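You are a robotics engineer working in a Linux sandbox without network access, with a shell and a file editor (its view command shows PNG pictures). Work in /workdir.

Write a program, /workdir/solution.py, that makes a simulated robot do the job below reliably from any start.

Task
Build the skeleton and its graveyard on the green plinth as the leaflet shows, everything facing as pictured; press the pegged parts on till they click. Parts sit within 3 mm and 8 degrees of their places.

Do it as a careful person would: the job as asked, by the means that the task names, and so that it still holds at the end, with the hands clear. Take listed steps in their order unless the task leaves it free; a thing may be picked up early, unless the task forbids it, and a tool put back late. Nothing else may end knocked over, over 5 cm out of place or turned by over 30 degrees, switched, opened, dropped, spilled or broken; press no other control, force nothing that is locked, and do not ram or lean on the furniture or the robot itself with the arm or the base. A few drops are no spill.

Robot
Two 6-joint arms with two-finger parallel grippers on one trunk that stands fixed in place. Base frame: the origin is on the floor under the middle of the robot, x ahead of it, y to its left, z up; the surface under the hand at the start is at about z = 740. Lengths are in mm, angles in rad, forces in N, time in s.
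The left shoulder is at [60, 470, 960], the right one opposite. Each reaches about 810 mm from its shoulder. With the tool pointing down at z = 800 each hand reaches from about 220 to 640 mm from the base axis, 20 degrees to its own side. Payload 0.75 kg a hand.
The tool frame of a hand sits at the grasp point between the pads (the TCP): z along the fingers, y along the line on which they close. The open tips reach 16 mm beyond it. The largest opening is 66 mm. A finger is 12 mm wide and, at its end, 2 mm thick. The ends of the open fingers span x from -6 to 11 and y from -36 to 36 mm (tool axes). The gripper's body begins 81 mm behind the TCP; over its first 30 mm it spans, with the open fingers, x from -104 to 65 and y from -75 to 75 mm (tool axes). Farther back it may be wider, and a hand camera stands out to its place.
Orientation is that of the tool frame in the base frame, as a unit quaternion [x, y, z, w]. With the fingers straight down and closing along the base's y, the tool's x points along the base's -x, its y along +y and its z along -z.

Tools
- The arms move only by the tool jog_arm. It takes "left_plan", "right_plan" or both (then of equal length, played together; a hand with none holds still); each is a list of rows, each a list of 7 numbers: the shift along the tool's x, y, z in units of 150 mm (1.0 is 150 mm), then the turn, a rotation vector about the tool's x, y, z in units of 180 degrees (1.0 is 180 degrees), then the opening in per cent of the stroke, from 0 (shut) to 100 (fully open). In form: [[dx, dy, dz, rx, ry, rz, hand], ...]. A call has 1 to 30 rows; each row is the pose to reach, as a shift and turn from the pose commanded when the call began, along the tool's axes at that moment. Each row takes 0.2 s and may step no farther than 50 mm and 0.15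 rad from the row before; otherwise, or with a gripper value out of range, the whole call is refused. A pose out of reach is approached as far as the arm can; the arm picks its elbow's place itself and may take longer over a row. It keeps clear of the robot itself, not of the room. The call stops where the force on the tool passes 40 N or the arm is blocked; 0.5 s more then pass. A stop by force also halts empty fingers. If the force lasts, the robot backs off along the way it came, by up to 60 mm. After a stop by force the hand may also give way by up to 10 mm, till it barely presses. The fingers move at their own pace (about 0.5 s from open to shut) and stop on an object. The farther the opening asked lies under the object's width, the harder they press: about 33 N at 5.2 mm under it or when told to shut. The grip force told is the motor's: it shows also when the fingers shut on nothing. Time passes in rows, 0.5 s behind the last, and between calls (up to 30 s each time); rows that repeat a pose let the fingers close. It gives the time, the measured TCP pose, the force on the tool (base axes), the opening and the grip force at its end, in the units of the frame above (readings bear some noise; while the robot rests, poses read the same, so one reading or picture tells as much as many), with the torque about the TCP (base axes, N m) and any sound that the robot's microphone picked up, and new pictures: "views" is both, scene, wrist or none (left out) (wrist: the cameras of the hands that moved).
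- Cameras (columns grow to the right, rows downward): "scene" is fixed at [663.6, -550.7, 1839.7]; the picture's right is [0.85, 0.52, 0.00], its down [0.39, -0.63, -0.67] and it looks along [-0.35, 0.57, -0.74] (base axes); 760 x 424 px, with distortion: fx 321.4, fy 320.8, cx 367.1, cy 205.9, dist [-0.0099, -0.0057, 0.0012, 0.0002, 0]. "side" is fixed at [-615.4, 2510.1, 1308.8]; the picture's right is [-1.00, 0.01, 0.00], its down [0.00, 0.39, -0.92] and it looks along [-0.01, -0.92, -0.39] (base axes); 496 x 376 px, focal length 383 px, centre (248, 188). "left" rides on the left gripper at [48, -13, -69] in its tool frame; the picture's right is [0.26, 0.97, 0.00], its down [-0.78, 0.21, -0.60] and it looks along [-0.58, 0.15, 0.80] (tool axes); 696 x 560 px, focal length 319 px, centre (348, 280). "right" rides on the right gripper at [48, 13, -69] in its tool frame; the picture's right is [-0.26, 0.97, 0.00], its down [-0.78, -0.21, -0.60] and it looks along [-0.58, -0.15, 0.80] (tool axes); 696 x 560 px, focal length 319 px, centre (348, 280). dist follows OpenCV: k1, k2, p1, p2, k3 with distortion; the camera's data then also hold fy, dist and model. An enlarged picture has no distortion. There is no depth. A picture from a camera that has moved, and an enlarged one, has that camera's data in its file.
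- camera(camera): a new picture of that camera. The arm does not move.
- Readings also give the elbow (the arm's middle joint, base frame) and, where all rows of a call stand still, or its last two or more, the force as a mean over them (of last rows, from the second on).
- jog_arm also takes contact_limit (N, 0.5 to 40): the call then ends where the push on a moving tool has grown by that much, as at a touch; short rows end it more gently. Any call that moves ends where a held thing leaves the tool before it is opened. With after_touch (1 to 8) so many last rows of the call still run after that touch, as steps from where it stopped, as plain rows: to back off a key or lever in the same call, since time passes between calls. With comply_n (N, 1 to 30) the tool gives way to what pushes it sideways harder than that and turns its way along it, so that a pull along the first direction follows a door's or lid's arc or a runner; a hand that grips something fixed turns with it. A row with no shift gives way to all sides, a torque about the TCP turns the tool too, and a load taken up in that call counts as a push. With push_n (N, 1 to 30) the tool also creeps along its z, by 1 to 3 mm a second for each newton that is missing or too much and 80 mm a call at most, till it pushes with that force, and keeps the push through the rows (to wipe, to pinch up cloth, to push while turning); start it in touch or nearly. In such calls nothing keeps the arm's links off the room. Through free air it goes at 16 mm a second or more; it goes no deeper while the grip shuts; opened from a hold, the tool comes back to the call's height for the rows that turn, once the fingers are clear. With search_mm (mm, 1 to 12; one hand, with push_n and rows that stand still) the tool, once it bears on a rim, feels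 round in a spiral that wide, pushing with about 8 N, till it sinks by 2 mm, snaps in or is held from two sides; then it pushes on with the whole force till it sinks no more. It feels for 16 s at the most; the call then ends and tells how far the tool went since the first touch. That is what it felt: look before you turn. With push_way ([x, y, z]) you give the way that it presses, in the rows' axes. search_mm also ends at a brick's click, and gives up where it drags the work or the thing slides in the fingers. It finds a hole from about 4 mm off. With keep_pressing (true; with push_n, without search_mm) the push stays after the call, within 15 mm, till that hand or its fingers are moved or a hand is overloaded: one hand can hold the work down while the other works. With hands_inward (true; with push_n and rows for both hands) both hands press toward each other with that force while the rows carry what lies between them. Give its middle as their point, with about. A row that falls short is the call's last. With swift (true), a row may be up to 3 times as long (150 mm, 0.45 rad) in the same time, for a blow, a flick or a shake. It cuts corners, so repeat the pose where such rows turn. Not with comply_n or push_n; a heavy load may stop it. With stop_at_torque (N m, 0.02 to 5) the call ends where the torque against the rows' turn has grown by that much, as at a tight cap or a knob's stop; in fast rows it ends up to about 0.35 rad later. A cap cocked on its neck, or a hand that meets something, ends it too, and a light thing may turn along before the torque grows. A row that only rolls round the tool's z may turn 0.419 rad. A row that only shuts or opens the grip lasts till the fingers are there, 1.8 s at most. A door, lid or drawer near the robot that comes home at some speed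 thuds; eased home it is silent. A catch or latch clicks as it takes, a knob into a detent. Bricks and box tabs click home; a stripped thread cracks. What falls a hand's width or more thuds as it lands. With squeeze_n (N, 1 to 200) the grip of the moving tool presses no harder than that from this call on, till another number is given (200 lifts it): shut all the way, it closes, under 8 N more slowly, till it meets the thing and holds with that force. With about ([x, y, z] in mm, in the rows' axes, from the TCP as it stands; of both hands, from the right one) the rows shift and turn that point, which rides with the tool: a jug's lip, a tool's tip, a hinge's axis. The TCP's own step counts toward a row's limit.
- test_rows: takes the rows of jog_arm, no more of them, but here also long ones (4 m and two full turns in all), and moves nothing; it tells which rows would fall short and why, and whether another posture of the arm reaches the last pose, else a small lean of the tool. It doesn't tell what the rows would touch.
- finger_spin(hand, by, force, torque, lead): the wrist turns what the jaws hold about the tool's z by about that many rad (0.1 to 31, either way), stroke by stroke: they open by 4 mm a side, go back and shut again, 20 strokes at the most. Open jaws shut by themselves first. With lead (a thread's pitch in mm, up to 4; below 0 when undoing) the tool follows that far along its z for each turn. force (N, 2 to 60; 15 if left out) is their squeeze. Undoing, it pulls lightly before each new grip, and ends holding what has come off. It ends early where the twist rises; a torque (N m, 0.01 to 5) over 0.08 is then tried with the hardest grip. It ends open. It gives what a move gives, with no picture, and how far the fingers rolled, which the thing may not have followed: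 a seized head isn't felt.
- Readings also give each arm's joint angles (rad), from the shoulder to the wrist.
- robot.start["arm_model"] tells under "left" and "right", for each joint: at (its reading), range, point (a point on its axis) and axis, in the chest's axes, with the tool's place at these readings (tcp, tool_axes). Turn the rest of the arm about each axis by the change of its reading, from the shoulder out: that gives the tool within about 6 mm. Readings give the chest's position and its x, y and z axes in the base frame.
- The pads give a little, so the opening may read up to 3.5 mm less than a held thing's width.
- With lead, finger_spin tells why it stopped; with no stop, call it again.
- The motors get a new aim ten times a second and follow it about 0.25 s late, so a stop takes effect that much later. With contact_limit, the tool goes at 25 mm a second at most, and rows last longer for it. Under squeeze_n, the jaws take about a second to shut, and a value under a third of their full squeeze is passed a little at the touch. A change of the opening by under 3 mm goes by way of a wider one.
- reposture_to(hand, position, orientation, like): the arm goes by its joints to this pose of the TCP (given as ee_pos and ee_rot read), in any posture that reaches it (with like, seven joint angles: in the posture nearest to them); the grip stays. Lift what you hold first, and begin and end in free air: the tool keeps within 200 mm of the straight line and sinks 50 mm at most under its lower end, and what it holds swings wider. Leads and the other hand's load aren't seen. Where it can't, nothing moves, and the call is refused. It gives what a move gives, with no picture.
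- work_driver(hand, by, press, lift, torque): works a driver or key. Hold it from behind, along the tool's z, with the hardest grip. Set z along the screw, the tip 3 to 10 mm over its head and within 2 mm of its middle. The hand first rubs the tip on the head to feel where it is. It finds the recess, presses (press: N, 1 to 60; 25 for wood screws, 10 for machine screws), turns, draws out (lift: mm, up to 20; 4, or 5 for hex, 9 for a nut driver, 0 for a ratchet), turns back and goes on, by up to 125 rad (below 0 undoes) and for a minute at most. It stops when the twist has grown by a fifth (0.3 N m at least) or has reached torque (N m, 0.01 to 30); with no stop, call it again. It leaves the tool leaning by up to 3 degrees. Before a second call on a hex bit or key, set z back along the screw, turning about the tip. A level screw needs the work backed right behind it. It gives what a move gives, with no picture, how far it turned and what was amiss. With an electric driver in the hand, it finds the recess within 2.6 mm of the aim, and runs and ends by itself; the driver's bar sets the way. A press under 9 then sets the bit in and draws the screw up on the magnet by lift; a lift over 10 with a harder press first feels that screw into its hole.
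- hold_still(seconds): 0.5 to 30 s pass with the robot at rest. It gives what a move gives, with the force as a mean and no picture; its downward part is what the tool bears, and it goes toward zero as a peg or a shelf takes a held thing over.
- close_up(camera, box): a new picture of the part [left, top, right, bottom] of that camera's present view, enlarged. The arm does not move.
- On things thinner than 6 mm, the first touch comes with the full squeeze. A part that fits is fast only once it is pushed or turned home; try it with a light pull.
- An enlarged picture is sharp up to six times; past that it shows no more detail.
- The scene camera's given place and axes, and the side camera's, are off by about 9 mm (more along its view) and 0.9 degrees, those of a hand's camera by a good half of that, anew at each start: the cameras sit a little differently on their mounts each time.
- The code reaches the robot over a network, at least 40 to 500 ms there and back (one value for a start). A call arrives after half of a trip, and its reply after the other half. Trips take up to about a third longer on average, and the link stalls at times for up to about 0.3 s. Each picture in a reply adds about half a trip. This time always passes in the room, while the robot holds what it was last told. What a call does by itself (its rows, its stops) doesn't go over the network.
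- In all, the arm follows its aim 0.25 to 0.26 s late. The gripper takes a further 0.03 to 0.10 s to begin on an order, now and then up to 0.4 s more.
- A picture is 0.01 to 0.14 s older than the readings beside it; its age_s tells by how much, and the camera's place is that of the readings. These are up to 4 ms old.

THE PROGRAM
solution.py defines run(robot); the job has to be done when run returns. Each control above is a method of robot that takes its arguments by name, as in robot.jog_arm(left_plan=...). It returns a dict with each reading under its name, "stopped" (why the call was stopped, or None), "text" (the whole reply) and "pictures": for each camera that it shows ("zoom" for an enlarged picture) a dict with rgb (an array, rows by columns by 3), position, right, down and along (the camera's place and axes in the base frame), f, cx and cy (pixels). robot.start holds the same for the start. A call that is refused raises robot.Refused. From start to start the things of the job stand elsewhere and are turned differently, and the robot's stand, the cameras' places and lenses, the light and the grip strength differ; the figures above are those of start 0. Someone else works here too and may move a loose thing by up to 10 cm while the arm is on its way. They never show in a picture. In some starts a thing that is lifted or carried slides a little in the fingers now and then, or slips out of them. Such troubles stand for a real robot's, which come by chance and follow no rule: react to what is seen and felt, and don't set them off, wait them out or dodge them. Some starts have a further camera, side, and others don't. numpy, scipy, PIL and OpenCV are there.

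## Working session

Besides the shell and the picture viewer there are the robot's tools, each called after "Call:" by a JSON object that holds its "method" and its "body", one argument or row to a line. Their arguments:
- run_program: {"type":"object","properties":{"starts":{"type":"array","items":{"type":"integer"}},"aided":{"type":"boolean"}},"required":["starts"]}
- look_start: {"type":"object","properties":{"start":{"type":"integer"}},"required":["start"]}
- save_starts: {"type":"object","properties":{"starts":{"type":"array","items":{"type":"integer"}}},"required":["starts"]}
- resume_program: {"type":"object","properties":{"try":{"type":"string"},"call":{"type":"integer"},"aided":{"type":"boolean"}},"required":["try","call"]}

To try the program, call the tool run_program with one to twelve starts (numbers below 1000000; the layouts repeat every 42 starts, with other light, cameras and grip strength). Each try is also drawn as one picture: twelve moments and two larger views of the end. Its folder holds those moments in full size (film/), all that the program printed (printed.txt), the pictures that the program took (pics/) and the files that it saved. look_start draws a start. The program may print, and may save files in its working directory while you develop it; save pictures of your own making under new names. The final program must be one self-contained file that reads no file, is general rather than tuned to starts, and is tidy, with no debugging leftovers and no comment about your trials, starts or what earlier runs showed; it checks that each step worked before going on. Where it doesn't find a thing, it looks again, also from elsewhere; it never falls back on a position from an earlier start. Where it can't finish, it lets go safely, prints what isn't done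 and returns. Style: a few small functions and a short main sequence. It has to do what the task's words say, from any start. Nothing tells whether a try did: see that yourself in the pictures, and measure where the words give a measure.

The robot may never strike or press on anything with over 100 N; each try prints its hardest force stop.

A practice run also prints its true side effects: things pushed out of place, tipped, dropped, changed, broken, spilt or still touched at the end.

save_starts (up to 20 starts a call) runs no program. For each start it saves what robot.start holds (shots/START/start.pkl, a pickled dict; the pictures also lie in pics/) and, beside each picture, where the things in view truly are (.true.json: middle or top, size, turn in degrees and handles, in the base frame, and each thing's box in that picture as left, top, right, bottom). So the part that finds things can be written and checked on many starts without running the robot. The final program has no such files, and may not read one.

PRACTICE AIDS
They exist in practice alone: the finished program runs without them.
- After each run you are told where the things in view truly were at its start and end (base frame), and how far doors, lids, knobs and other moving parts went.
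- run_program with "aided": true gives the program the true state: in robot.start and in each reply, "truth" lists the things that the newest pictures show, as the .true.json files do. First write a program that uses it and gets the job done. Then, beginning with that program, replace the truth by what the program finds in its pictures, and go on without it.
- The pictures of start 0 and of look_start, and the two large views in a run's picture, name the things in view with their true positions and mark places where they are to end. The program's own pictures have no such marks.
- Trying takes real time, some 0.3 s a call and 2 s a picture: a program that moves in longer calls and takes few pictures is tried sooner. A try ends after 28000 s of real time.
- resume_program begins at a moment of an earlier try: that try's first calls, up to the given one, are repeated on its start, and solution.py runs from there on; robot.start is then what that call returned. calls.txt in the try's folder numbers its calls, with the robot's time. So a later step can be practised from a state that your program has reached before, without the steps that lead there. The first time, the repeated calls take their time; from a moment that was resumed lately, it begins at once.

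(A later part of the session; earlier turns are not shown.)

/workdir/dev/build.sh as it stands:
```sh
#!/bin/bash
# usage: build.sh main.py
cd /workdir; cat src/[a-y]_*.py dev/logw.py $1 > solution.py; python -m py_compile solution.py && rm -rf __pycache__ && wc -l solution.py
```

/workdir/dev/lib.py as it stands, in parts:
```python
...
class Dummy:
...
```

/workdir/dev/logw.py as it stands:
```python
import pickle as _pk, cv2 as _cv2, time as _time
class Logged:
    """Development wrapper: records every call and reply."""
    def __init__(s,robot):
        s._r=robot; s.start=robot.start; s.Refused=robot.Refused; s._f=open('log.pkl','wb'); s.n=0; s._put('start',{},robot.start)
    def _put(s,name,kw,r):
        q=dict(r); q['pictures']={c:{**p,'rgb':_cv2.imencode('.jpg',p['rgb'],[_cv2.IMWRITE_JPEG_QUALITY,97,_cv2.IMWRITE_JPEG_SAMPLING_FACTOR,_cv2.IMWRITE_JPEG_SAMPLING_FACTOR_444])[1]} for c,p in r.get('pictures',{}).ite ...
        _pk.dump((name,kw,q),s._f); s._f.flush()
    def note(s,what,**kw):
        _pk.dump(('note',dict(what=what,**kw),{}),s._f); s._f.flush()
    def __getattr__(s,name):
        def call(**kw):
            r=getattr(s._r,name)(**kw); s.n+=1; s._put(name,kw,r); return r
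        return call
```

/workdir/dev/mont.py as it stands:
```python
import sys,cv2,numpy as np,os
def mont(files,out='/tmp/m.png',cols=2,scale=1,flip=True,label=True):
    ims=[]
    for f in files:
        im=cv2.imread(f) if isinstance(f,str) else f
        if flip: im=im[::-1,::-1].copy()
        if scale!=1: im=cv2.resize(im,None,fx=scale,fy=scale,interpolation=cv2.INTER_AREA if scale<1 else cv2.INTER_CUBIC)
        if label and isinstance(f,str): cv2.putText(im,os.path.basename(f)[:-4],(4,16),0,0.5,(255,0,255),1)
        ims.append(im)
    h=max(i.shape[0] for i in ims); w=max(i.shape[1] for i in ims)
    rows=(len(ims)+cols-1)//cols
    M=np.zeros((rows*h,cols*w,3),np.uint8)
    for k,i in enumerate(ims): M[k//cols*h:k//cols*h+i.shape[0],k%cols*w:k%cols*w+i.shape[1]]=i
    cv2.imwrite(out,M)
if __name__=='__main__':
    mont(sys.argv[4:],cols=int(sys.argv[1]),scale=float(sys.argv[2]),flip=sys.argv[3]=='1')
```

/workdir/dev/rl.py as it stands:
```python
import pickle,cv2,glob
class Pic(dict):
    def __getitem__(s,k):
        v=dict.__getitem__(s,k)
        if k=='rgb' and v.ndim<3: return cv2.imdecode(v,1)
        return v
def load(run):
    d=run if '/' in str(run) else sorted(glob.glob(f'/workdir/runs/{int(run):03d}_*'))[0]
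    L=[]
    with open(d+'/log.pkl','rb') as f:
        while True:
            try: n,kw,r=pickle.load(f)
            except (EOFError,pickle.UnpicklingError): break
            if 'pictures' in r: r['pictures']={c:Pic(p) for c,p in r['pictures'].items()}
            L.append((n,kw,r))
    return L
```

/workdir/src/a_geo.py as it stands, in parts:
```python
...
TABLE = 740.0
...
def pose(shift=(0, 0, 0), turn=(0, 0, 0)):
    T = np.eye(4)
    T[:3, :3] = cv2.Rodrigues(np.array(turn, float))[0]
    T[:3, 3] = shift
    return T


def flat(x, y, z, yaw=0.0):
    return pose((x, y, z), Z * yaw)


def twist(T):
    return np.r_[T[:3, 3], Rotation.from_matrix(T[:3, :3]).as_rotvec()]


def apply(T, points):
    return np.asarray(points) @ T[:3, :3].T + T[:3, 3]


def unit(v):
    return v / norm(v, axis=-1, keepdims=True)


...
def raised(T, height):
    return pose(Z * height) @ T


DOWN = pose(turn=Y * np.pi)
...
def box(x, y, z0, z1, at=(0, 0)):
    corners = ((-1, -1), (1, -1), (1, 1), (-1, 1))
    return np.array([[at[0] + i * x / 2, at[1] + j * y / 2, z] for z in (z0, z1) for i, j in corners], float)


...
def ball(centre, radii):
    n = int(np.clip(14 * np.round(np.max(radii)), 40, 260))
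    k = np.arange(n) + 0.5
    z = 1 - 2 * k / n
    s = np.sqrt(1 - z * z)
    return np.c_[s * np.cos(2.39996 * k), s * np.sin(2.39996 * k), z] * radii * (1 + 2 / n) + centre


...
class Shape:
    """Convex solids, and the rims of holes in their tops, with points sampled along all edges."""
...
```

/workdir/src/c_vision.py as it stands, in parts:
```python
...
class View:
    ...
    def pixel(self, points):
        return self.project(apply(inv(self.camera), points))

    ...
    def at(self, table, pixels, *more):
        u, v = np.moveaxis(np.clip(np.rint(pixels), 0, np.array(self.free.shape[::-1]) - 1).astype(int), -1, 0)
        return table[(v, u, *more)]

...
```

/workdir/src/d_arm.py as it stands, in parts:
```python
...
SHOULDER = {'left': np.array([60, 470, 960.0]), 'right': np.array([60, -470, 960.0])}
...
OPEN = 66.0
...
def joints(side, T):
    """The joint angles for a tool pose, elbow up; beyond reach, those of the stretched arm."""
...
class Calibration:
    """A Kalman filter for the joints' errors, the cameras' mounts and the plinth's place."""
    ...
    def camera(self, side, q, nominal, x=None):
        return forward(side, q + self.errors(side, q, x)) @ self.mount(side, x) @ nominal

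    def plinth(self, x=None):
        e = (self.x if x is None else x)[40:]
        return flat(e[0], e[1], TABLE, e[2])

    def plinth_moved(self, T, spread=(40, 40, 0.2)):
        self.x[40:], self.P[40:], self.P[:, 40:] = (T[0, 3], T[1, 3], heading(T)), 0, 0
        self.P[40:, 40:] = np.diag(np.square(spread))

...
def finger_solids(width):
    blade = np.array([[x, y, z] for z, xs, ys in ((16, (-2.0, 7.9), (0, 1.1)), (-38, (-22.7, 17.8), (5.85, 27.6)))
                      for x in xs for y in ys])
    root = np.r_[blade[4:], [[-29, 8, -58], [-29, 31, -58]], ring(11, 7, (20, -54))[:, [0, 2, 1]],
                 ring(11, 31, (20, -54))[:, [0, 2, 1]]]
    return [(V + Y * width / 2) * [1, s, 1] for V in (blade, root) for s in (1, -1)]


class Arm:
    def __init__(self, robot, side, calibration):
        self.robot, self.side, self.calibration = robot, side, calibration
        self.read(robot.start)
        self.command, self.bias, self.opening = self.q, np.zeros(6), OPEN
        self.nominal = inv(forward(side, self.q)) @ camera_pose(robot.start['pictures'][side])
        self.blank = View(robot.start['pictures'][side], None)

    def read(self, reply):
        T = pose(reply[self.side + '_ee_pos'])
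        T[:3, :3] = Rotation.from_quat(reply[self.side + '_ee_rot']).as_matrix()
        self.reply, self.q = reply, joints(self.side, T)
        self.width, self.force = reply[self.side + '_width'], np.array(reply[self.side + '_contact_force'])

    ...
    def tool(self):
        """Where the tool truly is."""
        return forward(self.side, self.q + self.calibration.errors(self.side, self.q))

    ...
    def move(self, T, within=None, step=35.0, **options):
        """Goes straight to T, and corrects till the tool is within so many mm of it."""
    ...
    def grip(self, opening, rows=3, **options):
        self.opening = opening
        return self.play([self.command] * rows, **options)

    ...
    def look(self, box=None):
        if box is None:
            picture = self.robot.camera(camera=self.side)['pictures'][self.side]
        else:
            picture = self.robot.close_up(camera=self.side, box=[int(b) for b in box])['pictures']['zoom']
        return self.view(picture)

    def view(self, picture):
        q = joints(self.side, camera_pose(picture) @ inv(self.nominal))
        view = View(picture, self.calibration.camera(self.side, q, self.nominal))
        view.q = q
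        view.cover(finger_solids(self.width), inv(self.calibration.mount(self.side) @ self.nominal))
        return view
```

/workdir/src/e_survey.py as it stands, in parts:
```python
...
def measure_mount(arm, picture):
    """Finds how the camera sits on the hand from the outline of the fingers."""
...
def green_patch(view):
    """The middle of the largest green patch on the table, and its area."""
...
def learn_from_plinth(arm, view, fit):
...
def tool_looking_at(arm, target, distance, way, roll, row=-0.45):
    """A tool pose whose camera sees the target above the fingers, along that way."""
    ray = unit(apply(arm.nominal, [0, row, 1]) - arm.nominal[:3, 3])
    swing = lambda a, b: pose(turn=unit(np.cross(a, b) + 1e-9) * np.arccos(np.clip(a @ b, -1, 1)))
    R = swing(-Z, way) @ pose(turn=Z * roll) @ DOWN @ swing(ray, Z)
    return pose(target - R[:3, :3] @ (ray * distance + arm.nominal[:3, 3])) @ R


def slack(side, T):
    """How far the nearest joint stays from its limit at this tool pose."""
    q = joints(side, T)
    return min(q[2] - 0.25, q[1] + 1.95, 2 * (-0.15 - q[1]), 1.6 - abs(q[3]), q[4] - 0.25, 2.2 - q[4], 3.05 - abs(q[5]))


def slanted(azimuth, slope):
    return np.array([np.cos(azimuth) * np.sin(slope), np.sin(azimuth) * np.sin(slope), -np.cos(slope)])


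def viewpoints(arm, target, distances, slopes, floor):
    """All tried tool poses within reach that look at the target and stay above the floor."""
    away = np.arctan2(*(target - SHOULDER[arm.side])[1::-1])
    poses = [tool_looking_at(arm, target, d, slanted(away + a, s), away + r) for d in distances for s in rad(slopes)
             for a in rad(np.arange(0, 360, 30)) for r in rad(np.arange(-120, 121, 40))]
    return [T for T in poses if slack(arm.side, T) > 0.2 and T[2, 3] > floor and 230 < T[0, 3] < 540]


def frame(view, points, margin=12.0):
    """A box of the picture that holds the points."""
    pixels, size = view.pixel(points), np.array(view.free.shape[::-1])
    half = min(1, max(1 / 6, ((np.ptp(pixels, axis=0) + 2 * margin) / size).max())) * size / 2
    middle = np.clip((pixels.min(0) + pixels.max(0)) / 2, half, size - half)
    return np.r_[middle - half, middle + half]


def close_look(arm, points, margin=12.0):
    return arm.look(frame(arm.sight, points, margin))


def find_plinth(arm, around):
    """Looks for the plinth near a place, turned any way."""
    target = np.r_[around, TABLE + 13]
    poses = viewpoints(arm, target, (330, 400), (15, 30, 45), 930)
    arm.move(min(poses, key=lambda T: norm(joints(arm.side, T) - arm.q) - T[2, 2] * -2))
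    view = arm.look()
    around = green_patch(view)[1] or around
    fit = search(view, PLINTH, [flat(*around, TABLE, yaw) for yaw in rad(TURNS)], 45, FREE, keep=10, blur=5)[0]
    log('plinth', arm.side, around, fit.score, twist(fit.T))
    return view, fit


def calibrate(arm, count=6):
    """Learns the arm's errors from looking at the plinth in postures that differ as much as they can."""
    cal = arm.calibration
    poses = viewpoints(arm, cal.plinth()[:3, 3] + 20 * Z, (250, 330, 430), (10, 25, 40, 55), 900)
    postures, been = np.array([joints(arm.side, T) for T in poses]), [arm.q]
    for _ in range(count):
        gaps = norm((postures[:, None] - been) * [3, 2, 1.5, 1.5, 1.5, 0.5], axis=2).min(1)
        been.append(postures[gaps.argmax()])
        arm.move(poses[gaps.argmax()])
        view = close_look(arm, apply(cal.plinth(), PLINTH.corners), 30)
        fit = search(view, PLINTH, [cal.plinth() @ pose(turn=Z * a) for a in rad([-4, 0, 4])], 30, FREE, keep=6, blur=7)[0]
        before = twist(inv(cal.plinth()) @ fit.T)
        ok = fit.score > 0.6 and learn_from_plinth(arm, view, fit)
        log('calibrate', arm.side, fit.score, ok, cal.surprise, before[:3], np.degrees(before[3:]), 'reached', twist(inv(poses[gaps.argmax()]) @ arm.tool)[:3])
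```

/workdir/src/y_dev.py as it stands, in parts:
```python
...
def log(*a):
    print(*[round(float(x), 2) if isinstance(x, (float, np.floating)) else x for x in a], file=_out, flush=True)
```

```bash
cd /workdir; cat runs/011_start{0,5,30}/out.txt
```

```text
mount left 0.93 [-4.71  1.06 -4.73  0.   -0.01  0.  ]
mount right 0.93 [-1.45 -1.09  4.51  0.    0.01 -0.  ]
plinth right (426.56268310546875, -81.27163696289062) 0.91 [424.83 -81.93 744.84   0.04   0.04  -2.36]
True 0.69
calibrate right 0.87 True 2.1 [ 7.98  1.07 -7.02] [ 0.2  -0.72  0.04] reached [ 4.36 -0.39  5.97]
calibrate right 0.85 True 6.96 [-2.   -3.26  3.85] [-0.27  0.11  0.6 ] reached [-6.08  2.44  0.08]
calibrate right 0.88 True 3.86 [ 1.4  -2.22 -0.59] [0.02 0.12 0.34] reached [-0.17 -3.08 -1.07]
calibrate right 0.87 True 11.46 [-1.73 -4.13  3.76] [-0.39  0.68  0.43] reached [ 2.81 -6.64  2.35]
calibrate right 0.84 True 6.81 [-1.34 -1.05  0.14] [-0.24 -0.09  0.15] reached [ 0.59 -1.05  0.1 ]
calibrate right 0.88 True 4.76 [ 1.7  -1.06 -0.29] [-0.27 -0.14  0.1 ] reached [ 1.41 -0.81 -5.49]
plinth left (412.323974609375, -105.84977722167969) 0.81 [ 412.31 -104.31  743.88   -0.07   -0.02   -2.29]
True 1.78
calibrate left 0.84 True 4.19 [6.04 4.06 7.41] [-0.06 -1.47 -0.62] reached [-1.15 -1.14  1.31]
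calibrate left 0.85 True 2.08 [-2.81 -1.86 -4.82] [-0.57 -0.42 -0.17] reached [2.14 3.29 2.73]
calibrate left 0.79 True 6.3 [3.59 0.6  6.55] [-0.02 -0.74  0.2 ] reached [ 1.75 -0.43  3.26]
calibrate left 0.83 True 3.6 [-1.34  0.31  0.51] [-0.04  0.25 -0.01] reached [-0.57  2.26 -1.92]
calibrate left 0.81 True 2.49 [ 0.08 -0.89 -0.27] [-0.02  0.12  0.12] reached [-0.77 -1.18  1.5 ]
calibrate left 0.87 True 5.96 [-0.81 -0.41 -0.81] [0.08 0.3  0.07] reached [-1.95  2.45  1.17]
plinth [ 416.42 -103.1 ] -135.46 sd [0.49 0.62 0.  ] true [ 421.   -101.    740.     -0.     -0.   -135.01]
[-1.69  0.5  -0.68  3.29 -0.14  2.17 -0.09  0.05  0.13 -0.22 -0.02 -0.   -0.03 -0.05]
[-0.53  0.18  0.22 -0.49  2.57 -0.02 -0.17 -0.17  0.29  0.21  0.05  0.02  0.    0.5 ]
0 [ 324.56  380.   1062.49] 0.41 [ 323.56  380.71 1058.72]
0 [ 524.56  360.   1062.49] 0.18 [ 525.39  356.34 1059.03]
15 [ 461.52  155.71 1056.49] 0.52 [ 462.06  157.53 1059.05]
0 [ 324.56   80.   1062.49] 0.36 [ 325.17   79.33 1064.66]
0 [ 325.55 -439.75 1063.03] 0.38 [ 325.96 -439.84 1060.54]
0 [ 525.55 -419.75 1063.03] 0.2 [ 525.4  -418.07 1061.72]
10 [ 480.27 -193.44 1062.06] 0.37 [ 481.05 -191.32 1063.22]
0 [ 325.55 -139.75 1063.03] 0.46 [ 324.42 -140.3  1062.91]
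mount left 0.9 [-6.    1.14 14.7   0.    0.    0.01]
mount right 0.95 [ 2.33  0.8   2.53 -0.    0.   -0.  ]
plinth right (534.907958984375, 8.743209838867188) 0.86 [537.33   9.82 739.01  -0.06  -0.04  -0.02]
True 1.99
calibrate right 0.85 True 2.56 [-15.79  14.36   0.03] [0.79 2.75 2.98] reached [ 4.86 -1.85 -2.76]
calibrate right 0.82 True 2.87 [-5.36  4.58 -0.94] [0.15 0.32 0.72] reached [-4.28  5.99 -1.06]
calibrate right 0.8 True 2.82 [ 0.23 -0.1   0.31] [-0.25 -0.03  0.03] reached [ 1.06 -1.59  2.61]
calibrate right 0.91 True 3.11 [1.22 0.15 1.32] [-0.09 -0.16 -0.19] reached [ 4.01 -2.48 -3.87]
calibrate right 0.89 True 2.15 [-0.86 -0.9  -0.01] [-0.07  0.01  0.26] reached [-1.47 -4.44  1.3 ]
calibrate right 0.79 True 0.89 [-0.17  0.71  0.03] [ 0.16 -0.07  0.02] reached [-2.33 -2.03 -1.29]
plinth left (510.779541015625, 43.1751594543457) 0.9 [514.39  39.69 734.18   0.04  -0.01  -0.06]
True 1.64
calibrate left 0.85 True 2.52 [-2.47 -3.12  0.29] [ 0.59 -0.05  0.11] reached [-4.68  4.89 -3.81]
calibrate left 0.89 True 31.0 [5.43 0.74 2.92] [ 1.08 -0.28  0.19] reached [-8.63  1.54 -0.48]
calibrate left 0.78 True 17.59 [-6.04 -1.64 -4.91] [ 0.67 -0.02  0.01] reached [ 1.54 -3.7  -1.8 ]
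calibrate left 0.86 True 9.08 [0.17 0.77 0.32] [0.28 0.18 0.13] reached [ 0.53  2.07 -3.15]
calibrate left 0.92 True 8.21 [0.25 0.15 0.33] [0.21 0.01 0.29] reached [ 0.42 -1.68  2.26]
calibrate left 0.84 True 2.72 [-0.74  0.69  0.37] [ 0.09  0.17 -0.05] reached [ 2.25 -0.11  2.36]
plinth [521.16  32.88] 1.13 sd [0.62 0.87 0.  ] true [518.  32. 740.   0.   0.   1.]
[ 0.83 -0.42  0.72 -1.75 -1.36 -3.1   0.1   0.03 -0.07 -0.01  0.04  0.    0.13 -0.24]
[-1.65 -0.72  0.8   4.95 -1.2  -3.32  0.16  0.11  0.16 -0.06  0.09  0.01  0.01  0.34]
0 [ 323.49  379.52 1065.8 ] 0.41 [ 322.7   380.86 1063.62]
0 [ 523.49  359.52 1065.8 ] 0.16 [ 526.37  357.38 1059.22]
15 [ 459.83  155.79 1059.56] 0.51 [ 459.17  157.31 1061.32]
0 [ 323.49   79.52 1065.8 ] 0.35 [ 323.54   80.43 1068.85]
0 [ 325.19 -440.09 1063.2 ] 0.38 [ 323.31 -441.49 1058.34]
0 [ 525.19 -420.09 1063.2 ] 0.2 [ 524.78 -417.5  1059.02]
10 [ 479.89 -193.8  1062.14] 0.38 [ 478.45 -192.62 1063.51]
0 [ 325.19 -140.09 1063.2 ] 0.45 [ 326.11 -139.04 1066.13]
mount left 0.95 [-1.72 -2.13  3.83  0.    0.    0.  ]
mount right 0.96 [ 1.93  2.06 -1.17 -0.   -0.    0.  ]
plinth right (400, -100) 0.28 [392.92 -70.05 745.66   0.    -0.02   1.67]
True 0.11
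calibrate right 0.18 False 0.11 [ 9.32 -8.56 -0.05] [-2.67 -0.96  0.48] reached [1.61 1.43 1.11]
calibrate right 0.18 False 0.11 [ 27.93 -15.45  -1.99] [-0.59 -1.3  -0.55] reached [ 5.13 -1.52 -0.83]
calibrate right 0.2 False 0.11 [-15.12  -4.96   2.98] [ 0.61 -0.14 -5.27] reached [-4.02 -2.43  3.57]
calibrate right 0.25 False 0.11 [17.17 -3.45 -2.  ] [-1.68 -0.08 -5.56] reached [ 0.29 -4.69 -3.5 ]
calibrate right 0.24 False 0.11 [  3.71 -32.44   6.38] [ 2.55  1.21 -3.95] reached [-2.29 -3.02  0.81]
calibrate right 0.21 False 0.11 [-28.83 -18.08   4.98] [ 2.1   1.41 -7.1 ] reached [-1.91  1.01  3.83]
plinth left (309.48687744140625, -67.56571960449219) 0.87 [266.84 -71.19 734.     0.04  -0.01   1.68]
True 19.52
calibrate left 0.53 False 19.52 [14.05 -0.11 -5.7 ] [-0.67 -2.24 -0.19] reached [-3.17 -0.2   5.45]
calibrate left 0.85 True 4.23 [ 16.3   13.94 -12.19] [ 1.99 -2.33 -2.04] reached [ 5.6  -3.12 -5.39]
calibrate left 0.91 True 2.86 [ 3.38 -5.31 -1.24] [-0.6  -0.02  0.37] reached [-0.08 -0.59  1.04]
calibrate left 0.8 True 3.36 [ 1.24  1.26 -2.22] [-0.08 -0.27 -0.25] reached [-0.93  2.   -2.96]
calibrate left 0.92 True 5.62 [ 1.17 -0.25 -2.02] [-0.15 -0.36  0.17] reached [ 1.79  1.72 -1.07]
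calibrate left 0.92 True 1.76 [-0.08 -1.01  0.89] [-0.16 -0.02  0.04] reached [4.46 1.98 2.54]
plinth [341.2  -54.46] 102.56 sd [6.35 3.47 0.01] true [269.   -83.   740.     0.     0.    96.01]
[ 7.08  0.17 -0.51 -0.92 -1.54  1.6  -0.18  0.22 -0.06 -0.02  0.07  0.01 -0.47 -0.28]
[ 4.36 -0.55  1.46  0.48  1.33 -2.45 -0.13  0.01 -0.01  0.01  0.02 -0.01  0.01 -0.01]
0 [ 324.75  378.83 1062.6 ] 0.41 [ 324.62  379.55 1060.86]
0 [ 524.75  358.83 1062.6 ] 0.17 [ 523.91  356.96 1061.77]
15 [ 461.67  154.57 1056.83] 0.51 [ 463.08  154.96 1055.22]
0 [ 324.75   78.83 1062.6 ] 0.36 [ 324.6    79.4  1063.74]
0 [ 325.56 -438.83 1063.04] 0.38 [ 325.49 -437.76 1060.2 ]
0 [ 525.56 -418.83 1063.04] 0.2 [ 526.54 -418.49 1062.44]
10 [ 480.27 -192.53 1062.17] 0.37 [ 480.49 -193.31 1061.27]
0 [ 325.56 -138.83 1063.04] 0.45 [ 325.08 -139.43 1062.92]
```

```bash
cd /workdir/dev; cat >> lib.py <<'E'
def replay(run):
    """Arms with the final calibration of a logged run, and its pictures as (note, side, view)."""
    Lg=load(run); cal=Calibration(); arms={s:Arm(Dummy(Lg[0][2]),s,cal) for s in('left','right')}
    for n,kw,r in Lg:
        if n=='note' and kw['what']=='cal': cal.x,cal.P=kw['x'],kw['P']
    out=[]; note=None
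    for n,kw,r in Lg:
        if n=='note': note=kw
        elif 'left_ee_pos' in r:
            for a in arms.values(): a.read(r)
        if n in('camera','close_up') and kw['camera'] in arms:
            a=arms[kw['camera']]; v=a.view(r['pictures'].get('zoom') or r['pictures'][kw['camera']]); v.note=note; v.side=a.side; v.tool=a.tool; v.width=a.width; out.append(v); note=None
    return Lg,cal,arms,out
def ortho(views,z=TABLE,k=1.2,xr=(140,680),yr=(-640,640)):
    xs=np.arange(xr[1],xr[0],-1/k); ys=np.arange(yr[1],yr[0],-1/k)
    P=np.stack(np.broadcast_arrays(xs[:,None],ys[None],z),-1); best=np.zeros(P.shape[:2]); im=np.zeros(P.shape,np.uint8)
    for v in views:
        px=v.pixel(P); d=v.camera[:3,3]-P; q=(d[...,2]/norm(d,axis=2))*v.at(v.free,px)
        c=cv2.remap(v.rgb[...,::-1],px.astype('f'),None,cv2.INTER_LINEAR); m=q>best; im[m]=c[m]; best[m]=q[m]
    return im
E
rm -f /tmp/m.png; python - <<'E'
from lib import *
ims=[]
for s in (0,5):
    Lg,cal,arms,V=replay(f'/workdir/runs/011_start{s}')
    ims.append(ortho([v for v in V if v.note and v.note['what']=='survey']))
mont(ims,cols=1,flip=False)
E
```

```text
(no output)
```

View /tmp/m.png

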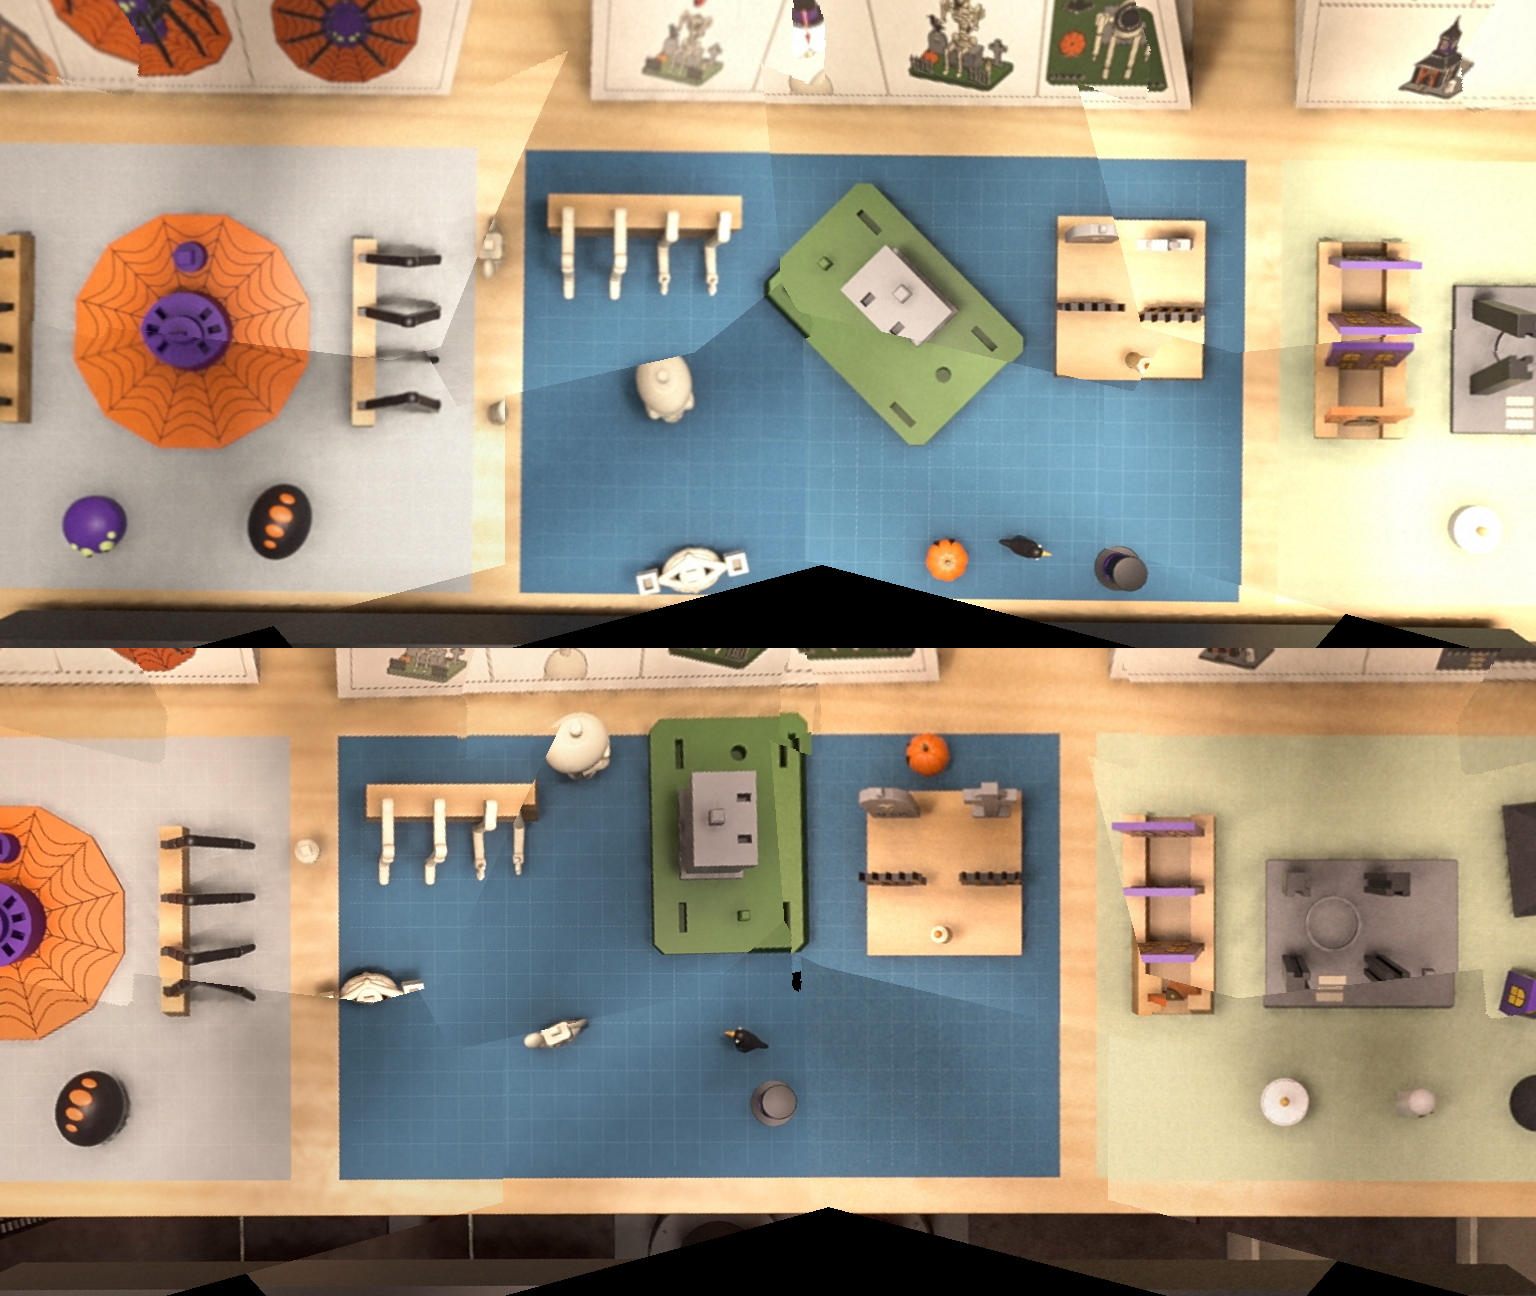

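```bash
cd /workdir; python - <<'E'
p='/workdir/src/d_arm.py'; s=open(p).read()
s=s.replace('''class Arm:
''','''def hand_points(width):
    """Points all over the fingers and the body of the hand, in the tool's frame."""
    body = [box(169, 156, -160, -81, (-19.5, 0)), box(46, 70, -81, -52, (52, 0))]
    return np.r_[Shape(finger_solids(width), step=4).points, Shape(body, step=15).points]


class Arm:
''')
open(p,'w').write(s)
p='/workdir/src/e_survey.py'; s=open(p).read()
s=s.replace('''    return [T for T in poses if slack(arm.side, T) > 0.2 and T[2, 3] > floor and 230 < T[0, 3] < 540]
''','''    return [T for T in poses if slack(arm.side, T) > 0.15 and aloft(T, floor)]
''')
s=s.replace('''def viewpoints(''','''OPEN_HAND = hand_points(OPEN)


def aloft(T, floor):
    """Whether all of the hand is above the floor, before the leaflet and off the robot's deck."""
    x, y, z = apply(T, OPEN_HAND).T
    return z.min() > floor and (x - 0.55 * (z - TABLE)).max() < 590 and T[0, 3] > 215 and x.min() > 120


def viewpoints(''')
s=s.replace("(15, 30, 45), 930)","(15, 30, 45), 900)").replace("(10, 25, 40, 55), 900)","(10, 25, 40, 55), 870)")
s+='''

def overview(arm):
    """Pictures of the arm's half of the table."""
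    s, views = np.sign(SHOULDER[arm.side][1]), []
    for x, y in ((290, 80), (490, 100), (490, 370), (290, 380)):
        target = np.array([x, y * s, TABLE])
        away = np.arctan2(*(target - SHOULDER[arm.side])[1::-1])
        poses = (tool_looking_at(arm, target, 400, slanted(away, slope), 0, -0.5) for slope in rad([0, 10, 20, 30]))
        arm.move(next(T for T in poses if slack(arm.side, T) > 0.15), step=42)
        views.append(arm.look())
    return views
'''
open(p,'w').write(s)
E
cat > dev/common.py <<'E'

def park(arm):
    s = np.sign(SHOULDER[arm.side][1])
    arm.move(flat(330, 400 * s, 1030) @ DOWN, step=42)

def begin(robot):
    cal = Calibration()
    L, R = (Arm(robot, side, cal) for side in ('left', 'right'))
    for arm in (L, R):
        measure_mount(arm, robot.start['pictures'][arm.side])
    park(R)
    robot.note('survey')
    views = overview(L) + overview(R)
    area, around = max((green_patch(v) for v in views), key=lambda i: i[0])
    view, fit = find_plinth(R, around)
    cal.plinth_moved(fit.T)
    log(learn_from_plinth(R, view, fit), cal.surprise)
    calibrate(R)
    park(R)
    view, fit = find_plinth(L, cal.plinth()[:2, 3])
    log(learn_from_plinth(L, view, fit), cal.surprise)
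    calibrate(L)
    park(L)
    robot.note('cal', x=cal.x, P=cal.P)
    return cal, L, R

def things(reply):
    t = reply['truth']
    return t['things'] if isinstance(t, dict) else t

def true_pose(t):
    return flat(*t['centre'][:2], t['foot_top_z'][0], rad(t['yaw']))
E
sed -i 's#dev/logw.py \$1#dev/logw.py dev/common.py $1#' dev/build.sh
cat > dev/m2.py <<'E'

def run(robot):
    robot = Logged(robot)
    cal, L, R = begin(robot)
    th = list(things(robot.start))
    P0 = true_pose(th[0]); fix = cal.plinth() @ inv(P0); fix = pose(cal.plinth()[:3,3] - P0[:3,3])
    th.append(dict(name='top hat', centre=[212, -292, 753], size=[34, 34, 26], yaw=0, foot_top_z=[740, 766]))
    seen = set(); last = None
    th.sort(key=lambda t: t['centre'][1])
    for t in th:
        if t['name'] == 'graveyard plinth' or t['centre'][1] in (131, 93): continue
        if t['name'] == 'picket fence' and t['centre'][1] < -300: continue
        arm = L if t['centre'][1] > 0 else R
        if last and last is not arm: park(last)
        last = arm
        target = apply(fix, np.array(t['centre'], float))
        poses = viewpoints(arm, target, (170, 230, 290), (0, 20, 40, 55, 65, 72), 825)
        ways = np.array([unit(target - (T @ arm.nominal)[:3, 3]) for T in poses])
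        dist = np.array([norm(target - (T @ arm.nominal)[:3, 3]) for T in poses])
        roll = np.array([abs(joints(arm.side, T)[5]) for T in poses])
        chosen = [np.argmin(ways[:, 2] + dist / 5000 + roll / 100)]
        for _ in range(7):
            chosen.append(np.argmax(norm(ways[:, None] - ways[chosen], axis=2).min(1) - dist / 1500 - roll / 100))
        chosen = chosen[:1] + sorted(chosen[1:], key=lambda i: np.arctan2(ways[i, 1], ways[i, 0]))
        for i in chosen:
            arm.move(raised(arm.tool, max(0, 930 - arm.tool[2, 3])), step=42) if arm.tool[2,3] < 900 else None
            arm.move(raised(poses[i], max(0, 930 - poses[i][2, 3])), step=42)
            arm.move(poses[i])
            robot.note('part', thing=t, T=fix @ true_pose(t))
            r = max(t['size']) / 2 + 8
            close_look(arm, target + ball(0, r), 4)
        log(t['name'], len(poses), np.degrees(np.arccos(-ways[chosen, 2])), dist[chosen])
    park(L); park(R)
    robot.note('plinth test')
    P = cal.plinth()
    G = max((P @ flat(0, 19, 45, a) @ DOWN for a in (0, np.pi)), key=lambda T: slack('right', T))
    R.move(raised(G, 80)); R.move(raised(G, 30), 1); R.move(G, 1)
    R.grip(0, 5); log('grip', R.width, R.force)
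    R.look()
    G2 = pose([-70, 20, 0]) @ G @ pose(turn=Z * rad(-40))
    for s in (0.2, 0.4, 0.6, 0.8, 1):
        T = pose(np.array([-70, 20, 0]) * s) @ G @ pose(turn=Z * rad(-40) * s)
        log(R.move(T, step=8), twist(inv(T) @ R.tool), R.force, R.reply['right_wrist_torque'], R.width)
    log(R.move(raised(T, 25), step=8), twist(inv(T) @ R.tool), R.force, R.reply['right_wrist_torque'], R.width)
    log(robot.hold_still(seconds=1)['right_contact_force'])
    robot.camera(camera='side')
    log(R.move(T, step=8), twist(inv(T) @ R.tool), R.force, R.reply['right_wrist_torque'], R.width)
    R.grip(OPEN, 4)
    R.move(raised(T, 150))
    park(R)
E
dev/build.sh dev/m2.py
```

```text
723 solution.py
```

Call:
{"method": "run_program", "body": {
  "starts": [0],
  "aided": true
}}

```text
start 0: the program crashed; ended at 580 s after 221 calls; force stops 2, the hardest at 40 N; side effects: none; picture: runs/012_start0/film.png
truly, at the start (base frame, mm): graveyard plinth middle [421.0, -101.0, 771.0], turned -135.0 degrees; gravestone middle [486.0, -260.0, 776.0], turned -90.0 degrees; grave cross middle [486.0, -336.0, 779.0], turned -90.0 degrees; picket fence middle [431.0, -260.0, 766.0], turned -90.0 degrees; picket fence middle [431.0, -336.0, 766.0], turned -90.0 degrees; toy candle middle [388.0, -298.0, 770.0], turned -90.0 degrees; leg bone middle [464.0, 169.0, 767.0], turned 180.0 degrees; arm bone middle [465.0, 93.0, 768.0], turned 180.0 degrees; leg bone middle [464.0, 131.0, 767.0], turned 180.0 degrees; arm bone middle [465.0, 55.0, 768.0], turned 180.0 degrees; grinning pumpkin middle [220.0, -148.0, 755.0], turned 99.0 degrees; raven middle [233.0, -206.0, 757.0], turned 78.0 degrees; pelvis middle [472.0, 232.0, 753.0], turned 179.0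 degrees; backbone middle [335.0, 226.0, 758.0], turned -136.0 degrees; ribcage middle [212.0, 63.0, 765.0], turned -77.0 degrees; grinning skull middle [354.0, 86.0, 773.0], turned -74.0 degrees
truly, at the end (base frame, mm): graveyard plinth middle [421.0, -101.0, 771.0], turned -135.0 degrees; gravestone middle [486.0, -260.0, 776.0], turned -90.0 degrees; grave cross middle [486.0, -336.0, 779.0], turned -90.0 degrees; picket fence middle [431.0, -260.0, 766.0], turned -90.0 degrees; picket fence middle [431.0, -336.0, 766.0], turned -90.0 degrees; toy candle middle [388.0, -298.0, 770.0], turned -90.0 degrees; leg bone middle [464.0, 169.0, 767.0], turned 180.0 degrees; arm bone middle [465.0, 93.0, 768.0], turned 180.0 degrees; leg bone middle [464.0, 131.0, 767.0], turned 180.0 degrees; arm bone middle [465.0, 55.0, 768.0], turned 180.0 degrees; grinning pumpkin middle [220.0, -148.0, 755.0], turned 99.0 degrees; raven middle [233.0, -206.0, 757.0], turned 78.0 degrees; pelvis middle [472.0, 232.0, 753.0], turned 179.0 degrees; backbone middle [335.0, 226.0, 758.0], turned -136.0 degrees; ribcage middle [212.0, 63.0, 765.0], turned -77.0 degrees; grinning skull middle [354.0, 86.0, 773.0], turned -74.0 degrees
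Traceback (most recent call last):
  File "solution.py", line 699, in run
    arm.move(raised(arm.tool, max(0, 930 - arm.tool[2, 3])), step=42) if arm.tool[2,3] < 900 else None
    ~~~~~~~~^^^^^^^^^^^^^^^^^^^^^^^^^^^^^^^^^^^^^^^^^^^^^^^^^^^^^^^^^
  File "solution.py", line 459, in move
    stopped = self.follow(self.route(T, step), **options)
  File "solution.py", line 438, in follow
    stopped = self.play(commands + commands[-1:] * 2 + [last + self.bias], **options)
  File "solution.py", line 424, in play
    self.read(self.robot.jog_arm(**{self.side + '_plan': rows}, **options))
              ~~~~~~~~~~~~~~~~~~^^^^^^^^^^^^^^^^^^^^^^^^^^^^^^^^^^^^^^^^^^
  File "solution.py", line 640, in call
    r=getattr(s._r,name)(**kw); s.n+=1; s._put(name,kw,r); return r
Refused: row 1 steps farther than a row can; nothing moved
```

```bash
cd /workdir; tail -n 24 runs/012_start0/out.txt
```

```text
mount left 0.93 [-4.71  1.06 -4.73  0.   -0.01  0.  ]
mount right 0.93 [-1.45 -1.09  4.51  0.    0.01 -0.  ]
plinth right (432.57403564453125, -77.75334167480469) 0.89 [428.48 -82.39 751.32   0.05   0.03  -2.36]
True 0.72
calibrate right 0.87 True 0.88 [ 4.06  6.49 -1.84] [ 0.29 -0.14 -0.75] reached [-5.89 -4.26  0.57]
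calibrate right 0.85 True 4.28 [-0.57 -3.61 -1.15] [-0.28 -0.8   0.48] reached [-1.93 -3.88  0.3 ]
calibrate right 0.92 True 4.36 [ 0.26 -2.51 -0.74] [-0.54 -0.16  0.25] reached [ 4.81 -1.63 -2.77]
calibrate right 0.85 True 5.2 [-0.4  -0.25 -0.08] [-0.07 -0.17 -0.26] reached [-5.66  2.67 -1.47]
calibrate right 0.9 True 6.94 [ 2.06 -0.87  0.05] [-0.36 -0.13  0.1 ] reached [-8.2   6.89  5.14]
calibrate right 0.89 True 2.48 [ 0.12 -0.13  0.47] [-0.21 -0.08  0.04] reached [-1.35  1.97 -0.42]
plinth left (412.13507080078125, -105.05672454833984) 0.81 [ 412.26 -103.84  743.55   -0.07   -0.02   -2.29]
True 1.73
calibrate left 0.84 True 4.51 [5.27 4.11 7.73] [-0.   -1.47 -0.57] reached [-2.27  0.55  1.19]
calibrate left 0.79 True 4.68 [8.4  2.43 6.99] [ 0.05 -1.   -0.16] reached [ 6.47 -6.98  1.85]
calibrate left 0.85 True 5.38 [ 7.12 -0.09  0.34] [ 0.06 -0.41 -0.25] reached [ 5.46  0.72 -1.6 ]
calibrate left 0.83 True 5.0 [-1.3  -0.13  0.35] [-0.06  0.32 -0.12] reached [-3.83  1.18  1.04]
calibrate left 0.8 True 1.62 [ 0.33 -0.59 -0.27] [-0.02  0.04  0.12] reached [-2.24 -1.09  2.06]
calibrate left 0.84 True 3.14 [ 0.03 -1.69 -0.34] [-0.08  0.01  0.04] reached [2.57 0.64 0.49]
grave cross 656 [ 0. 40. 55. 40. 72. 55. 72. 40.] [170. 170. 170. 170. 290. 290. 290. 170.]
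toy candle 622 [ 0. 40. 72. 40. 65. 40. 65. 40.] [170. 170. 290. 170. 230. 170. 230. 170.]
top hat 304 [ 0. 55. 40. 55. 40. 65. 40. 65.] [170. 230. 230. 230. 230. 290. 230. 290.]
gravestone 600 [ 0. 40. 72. 40. 55. 40. 72. 40.] [170. 170. 290. 170. 170. 170. 290. 170.]
```

```bash
cd /workdir/dev; python - <<'E'
from lib import *
Lg=load(12)
for i,(n,kw,r) in enumerate(Lg):
    if r.get('stopped') or 'short' in r.get('text','') or 'clear of' in r.get('text',''):
        print(i,n,r['text'][:700]); 
        T=pose(r['right_ee_pos']); T[:3,:3]=Rotation.from_quat(r['right_ee_rot']).as_matrix(); print(T, joints('right',T)); print([k.get('thing',{}).get('name') for n,k,_ in Lg[:i] if n=='note'][-1])
E
```

```text
65 jog_arm clock: 176.4
left_ee_pos: [323.3, 401.0, 1029.9]
left_ee_rot: [-0.04, 0.999, -0.033, -0.004]
left_contact_force: [0.3, -0.1, 0.7]
left_wrist_torque: [-0.06, 0.08, -0.01]
left_width: 66.0
left_grip_force: 0.1
left_joint angles: [0.209, -0.286, 0.0, 1.974, 0.065, 1.447, 0.279]
left_elbow: [33.1, 476.1, 1264.8]
right_ee_pos: [559.2, -332.3, 909.6]
right_ee_rot: [0.773, 0.605, -0.131, -0.136]
right_contact_force: [1.1, 0.7, -2.7]
right_wrist_torque: [0.05, -0.04, -0.09]
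right_width: 66.0
right_grip_force: 0.0
right_joint angles: [0.218, 1.038, 0.0, 0.417, 0.147, 2.04, 2.073]
right_elbow: [342.2, -407.1, 1061.0]
right joints allow a turn about the tool's z of: [0.873, -5.061]
chest position: [0.1
[[   0.23    0.9    -0.37  559.2 ]
 [   0.97   -0.23    0.05 -332.3 ]
 [  -0.04   -0.37   -0.93  909.6 ]
 [   0.      0.      0.      1.  ]] [ 0.22 -0.34  0.23  0.15  2.03  2.07]
grave cross
66 jog_arm clock: 177.6
left_ee_pos: [323.3, 401.0, 1029.9]
left_ee_rot: [-0.04, 0.999, -0.033, -0.004]
left_contact_force: [0.0, 0.6, 0.0]
left_wrist_torque: [-0.02, 0.05, -0.03]
left_width: 66.0
left_grip_force: 0.1
left_joint angles: [0.209, -0.286, 0.0, 1.974, 0.065, 1.447, 0.279]
left_elbow: [33.1, 476.1, 1264.8]
right_ee_pos: [571.6, -328.7, 902.8]
right_ee_rot: [0.779, 0.606, -0.106, -0.126]
right_contact_force: [-30.7, -6.7, -6.9]
right_wrist_torque: [0.04, 0.09, -0.02]
right_width: 66.0
right_grip_force: 0.0
right_joint angles: [0.218, 1.07, 0.0, 0.367, 0.15, 2.004, 2.079]
right_elbow: [345.0, -407.2, 1051.9]
right joints allow a turn about the tool's z of: [0.873, -5.061]
chest position: [0.1
[[   0.24    0.92   -0.32  571.6 ]
 [   0.97   -0.23    0.07 -328.7 ]
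 [  -0.01   -0.32   -0.95  902.8 ]
 [   0.      0.      0.      1.  ]] [ 0.22 -0.31  0.18  0.15  2.    2.08]
grave cross
```

View /workdir/runs/012_start0/film.png

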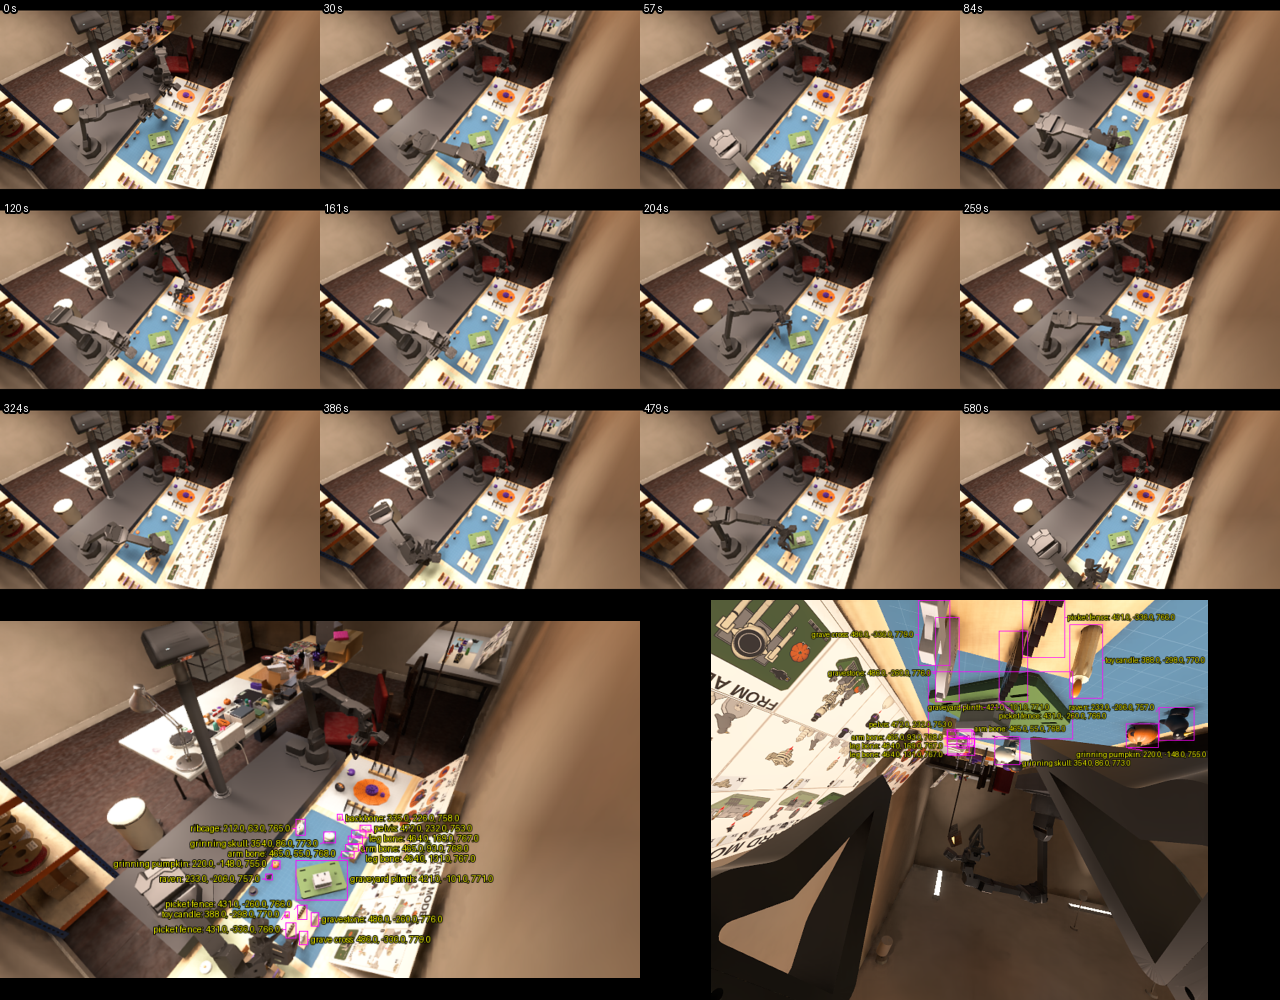

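```bash
cd /workdir/dev; python - <<'E'
from lib import *
D=[]
for run in ['012_start0','011_start0','011_start5','011_start30']:
  Lg=load('/workdir/runs/'+run)
  for i,(n,kw,r) in enumerate(Lg):
    if n=='jog_arm':
        s='left' if 'left_plan' in kw else 'right'
        T=pose(r[s+'_ee_pos']); T[:3,:3]=Rotation.from_quat(r[s+'_ee_rot']).as_matrix(); q=joints(s,T)
        D.append((q[2],norm(r[s+'_contact_force'])))
        extra=[l for l in r['text'].split('\n') if not l.startswith(('left_','right_','clock','chest','left joints','right joints'))]
        if r['stopped'] or len(extra)>1: print(run,i,q,r['stopped'],[e[:260] for e in extra])
D=np.array(D)
for a in np.arange(0,2,.2):
    m=(D[:,0]>=a)&(D[:,0]<a+.2)
    if m.any(): print(round(a,1),m.sum(),np.percentile(D[m,1],[50,90,100]))
print(Lg[5][2].get('text') or Lg[4][2]['text'])
E
tail -n 5 /workdir/runs/012_start0/calls.txt | cut -c1-300
```

```text
012_start0 65 [ 0.22 -0.34  0.23  0.15  2.03  2.07] stopped in row 20 (right hand): the force on the tool passed its limit at 40 N (the readings are from after the stop); the commanded pose is now the measured one ['stops so far: 1, the hardest at 40 N', 'stopped in row 20 (right hand): the force on the tool passed its limit at 40 N (the readings are from after the stop); the commanded pose is now the measured one']
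012_start0 66 [ 0.22 -0.31  0.18  0.15  2.    2.08] stopped in row 1 (right hand): the force on the tool passed its limit at 40 N (the readings are from after the stop); the commanded pose is now the measured one ['stops so far: 2, the hardest at 40 N', 'stopped in row 1 (right hand): the force on the tool passed its limit at 40 N (the readings are from after the stop); the commanded pose is now the measured one']
0.0 1 [32.17 32.17 32.17]
0.2 1 [3. 3. 3.]
0.4 24 [ 9.6  14.   14.88]
0.6 23 [ 5.73  9.97 12.13]
0.8 25 [ 4.75  8.94 10.82]
1.0 29 [ 4.92  8.99 10.29]
1.2 35 [2.73 8.05 8.69]
1.4 25 [2.86 7.35 8.02]
1.6 53 [2.29 6.34 7.69]
1.8 21 [2.18 6.49 6.86]
clock: 13.2
left_ee_pos: [329.0, 399.2, 1029.5]
left_ee_rot: [0.002, 1.0, -0.006, 0.003]
left_contact_force: [0.6, 0.6, 1.1]
left_wrist_torque: [0.01, 0.08, 0.01]
left_width: 66.0
left_grip_force: 0.1
left_joint angles: [0.25, -0.265, 0.0, 1.957, 0.01, 1.443, 0.243]
left_elbow: [40.0, 474.9, 1265.0]
right_ee_pos: [349.1, -378.9, 938.4]
right_ee_rot: [0.465, 0.69, 0.495, -0.25]
right_contact_force: [-0.6, -0.1, -1.6]
right_wrist_torque: [0.06, -0.05, -0.02]
right_width: 66.0
right_grip_force: 0.0
right_joint angles: [-0.333, 0.122, 0.0, 2.351, 1.166, 1.386, 0.152]
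right_elbow: [151.0, -501.0, 1250.1]
right joints allow a turn about the tool's z of: [2.793, -3.142]
chest position: [-0.1, -0.0, 960.0]
chest axes: [[1.0, 0.0, 0.0], [0.0, 1.0, 0.0], [0.0, 0.0, 1.0]]
216 568.7 s jog_arm
217 573.8 s jog_arm
218 575.1 s jog_arm
219 578.0 s jog_arm
220 578.5 s close_up
```

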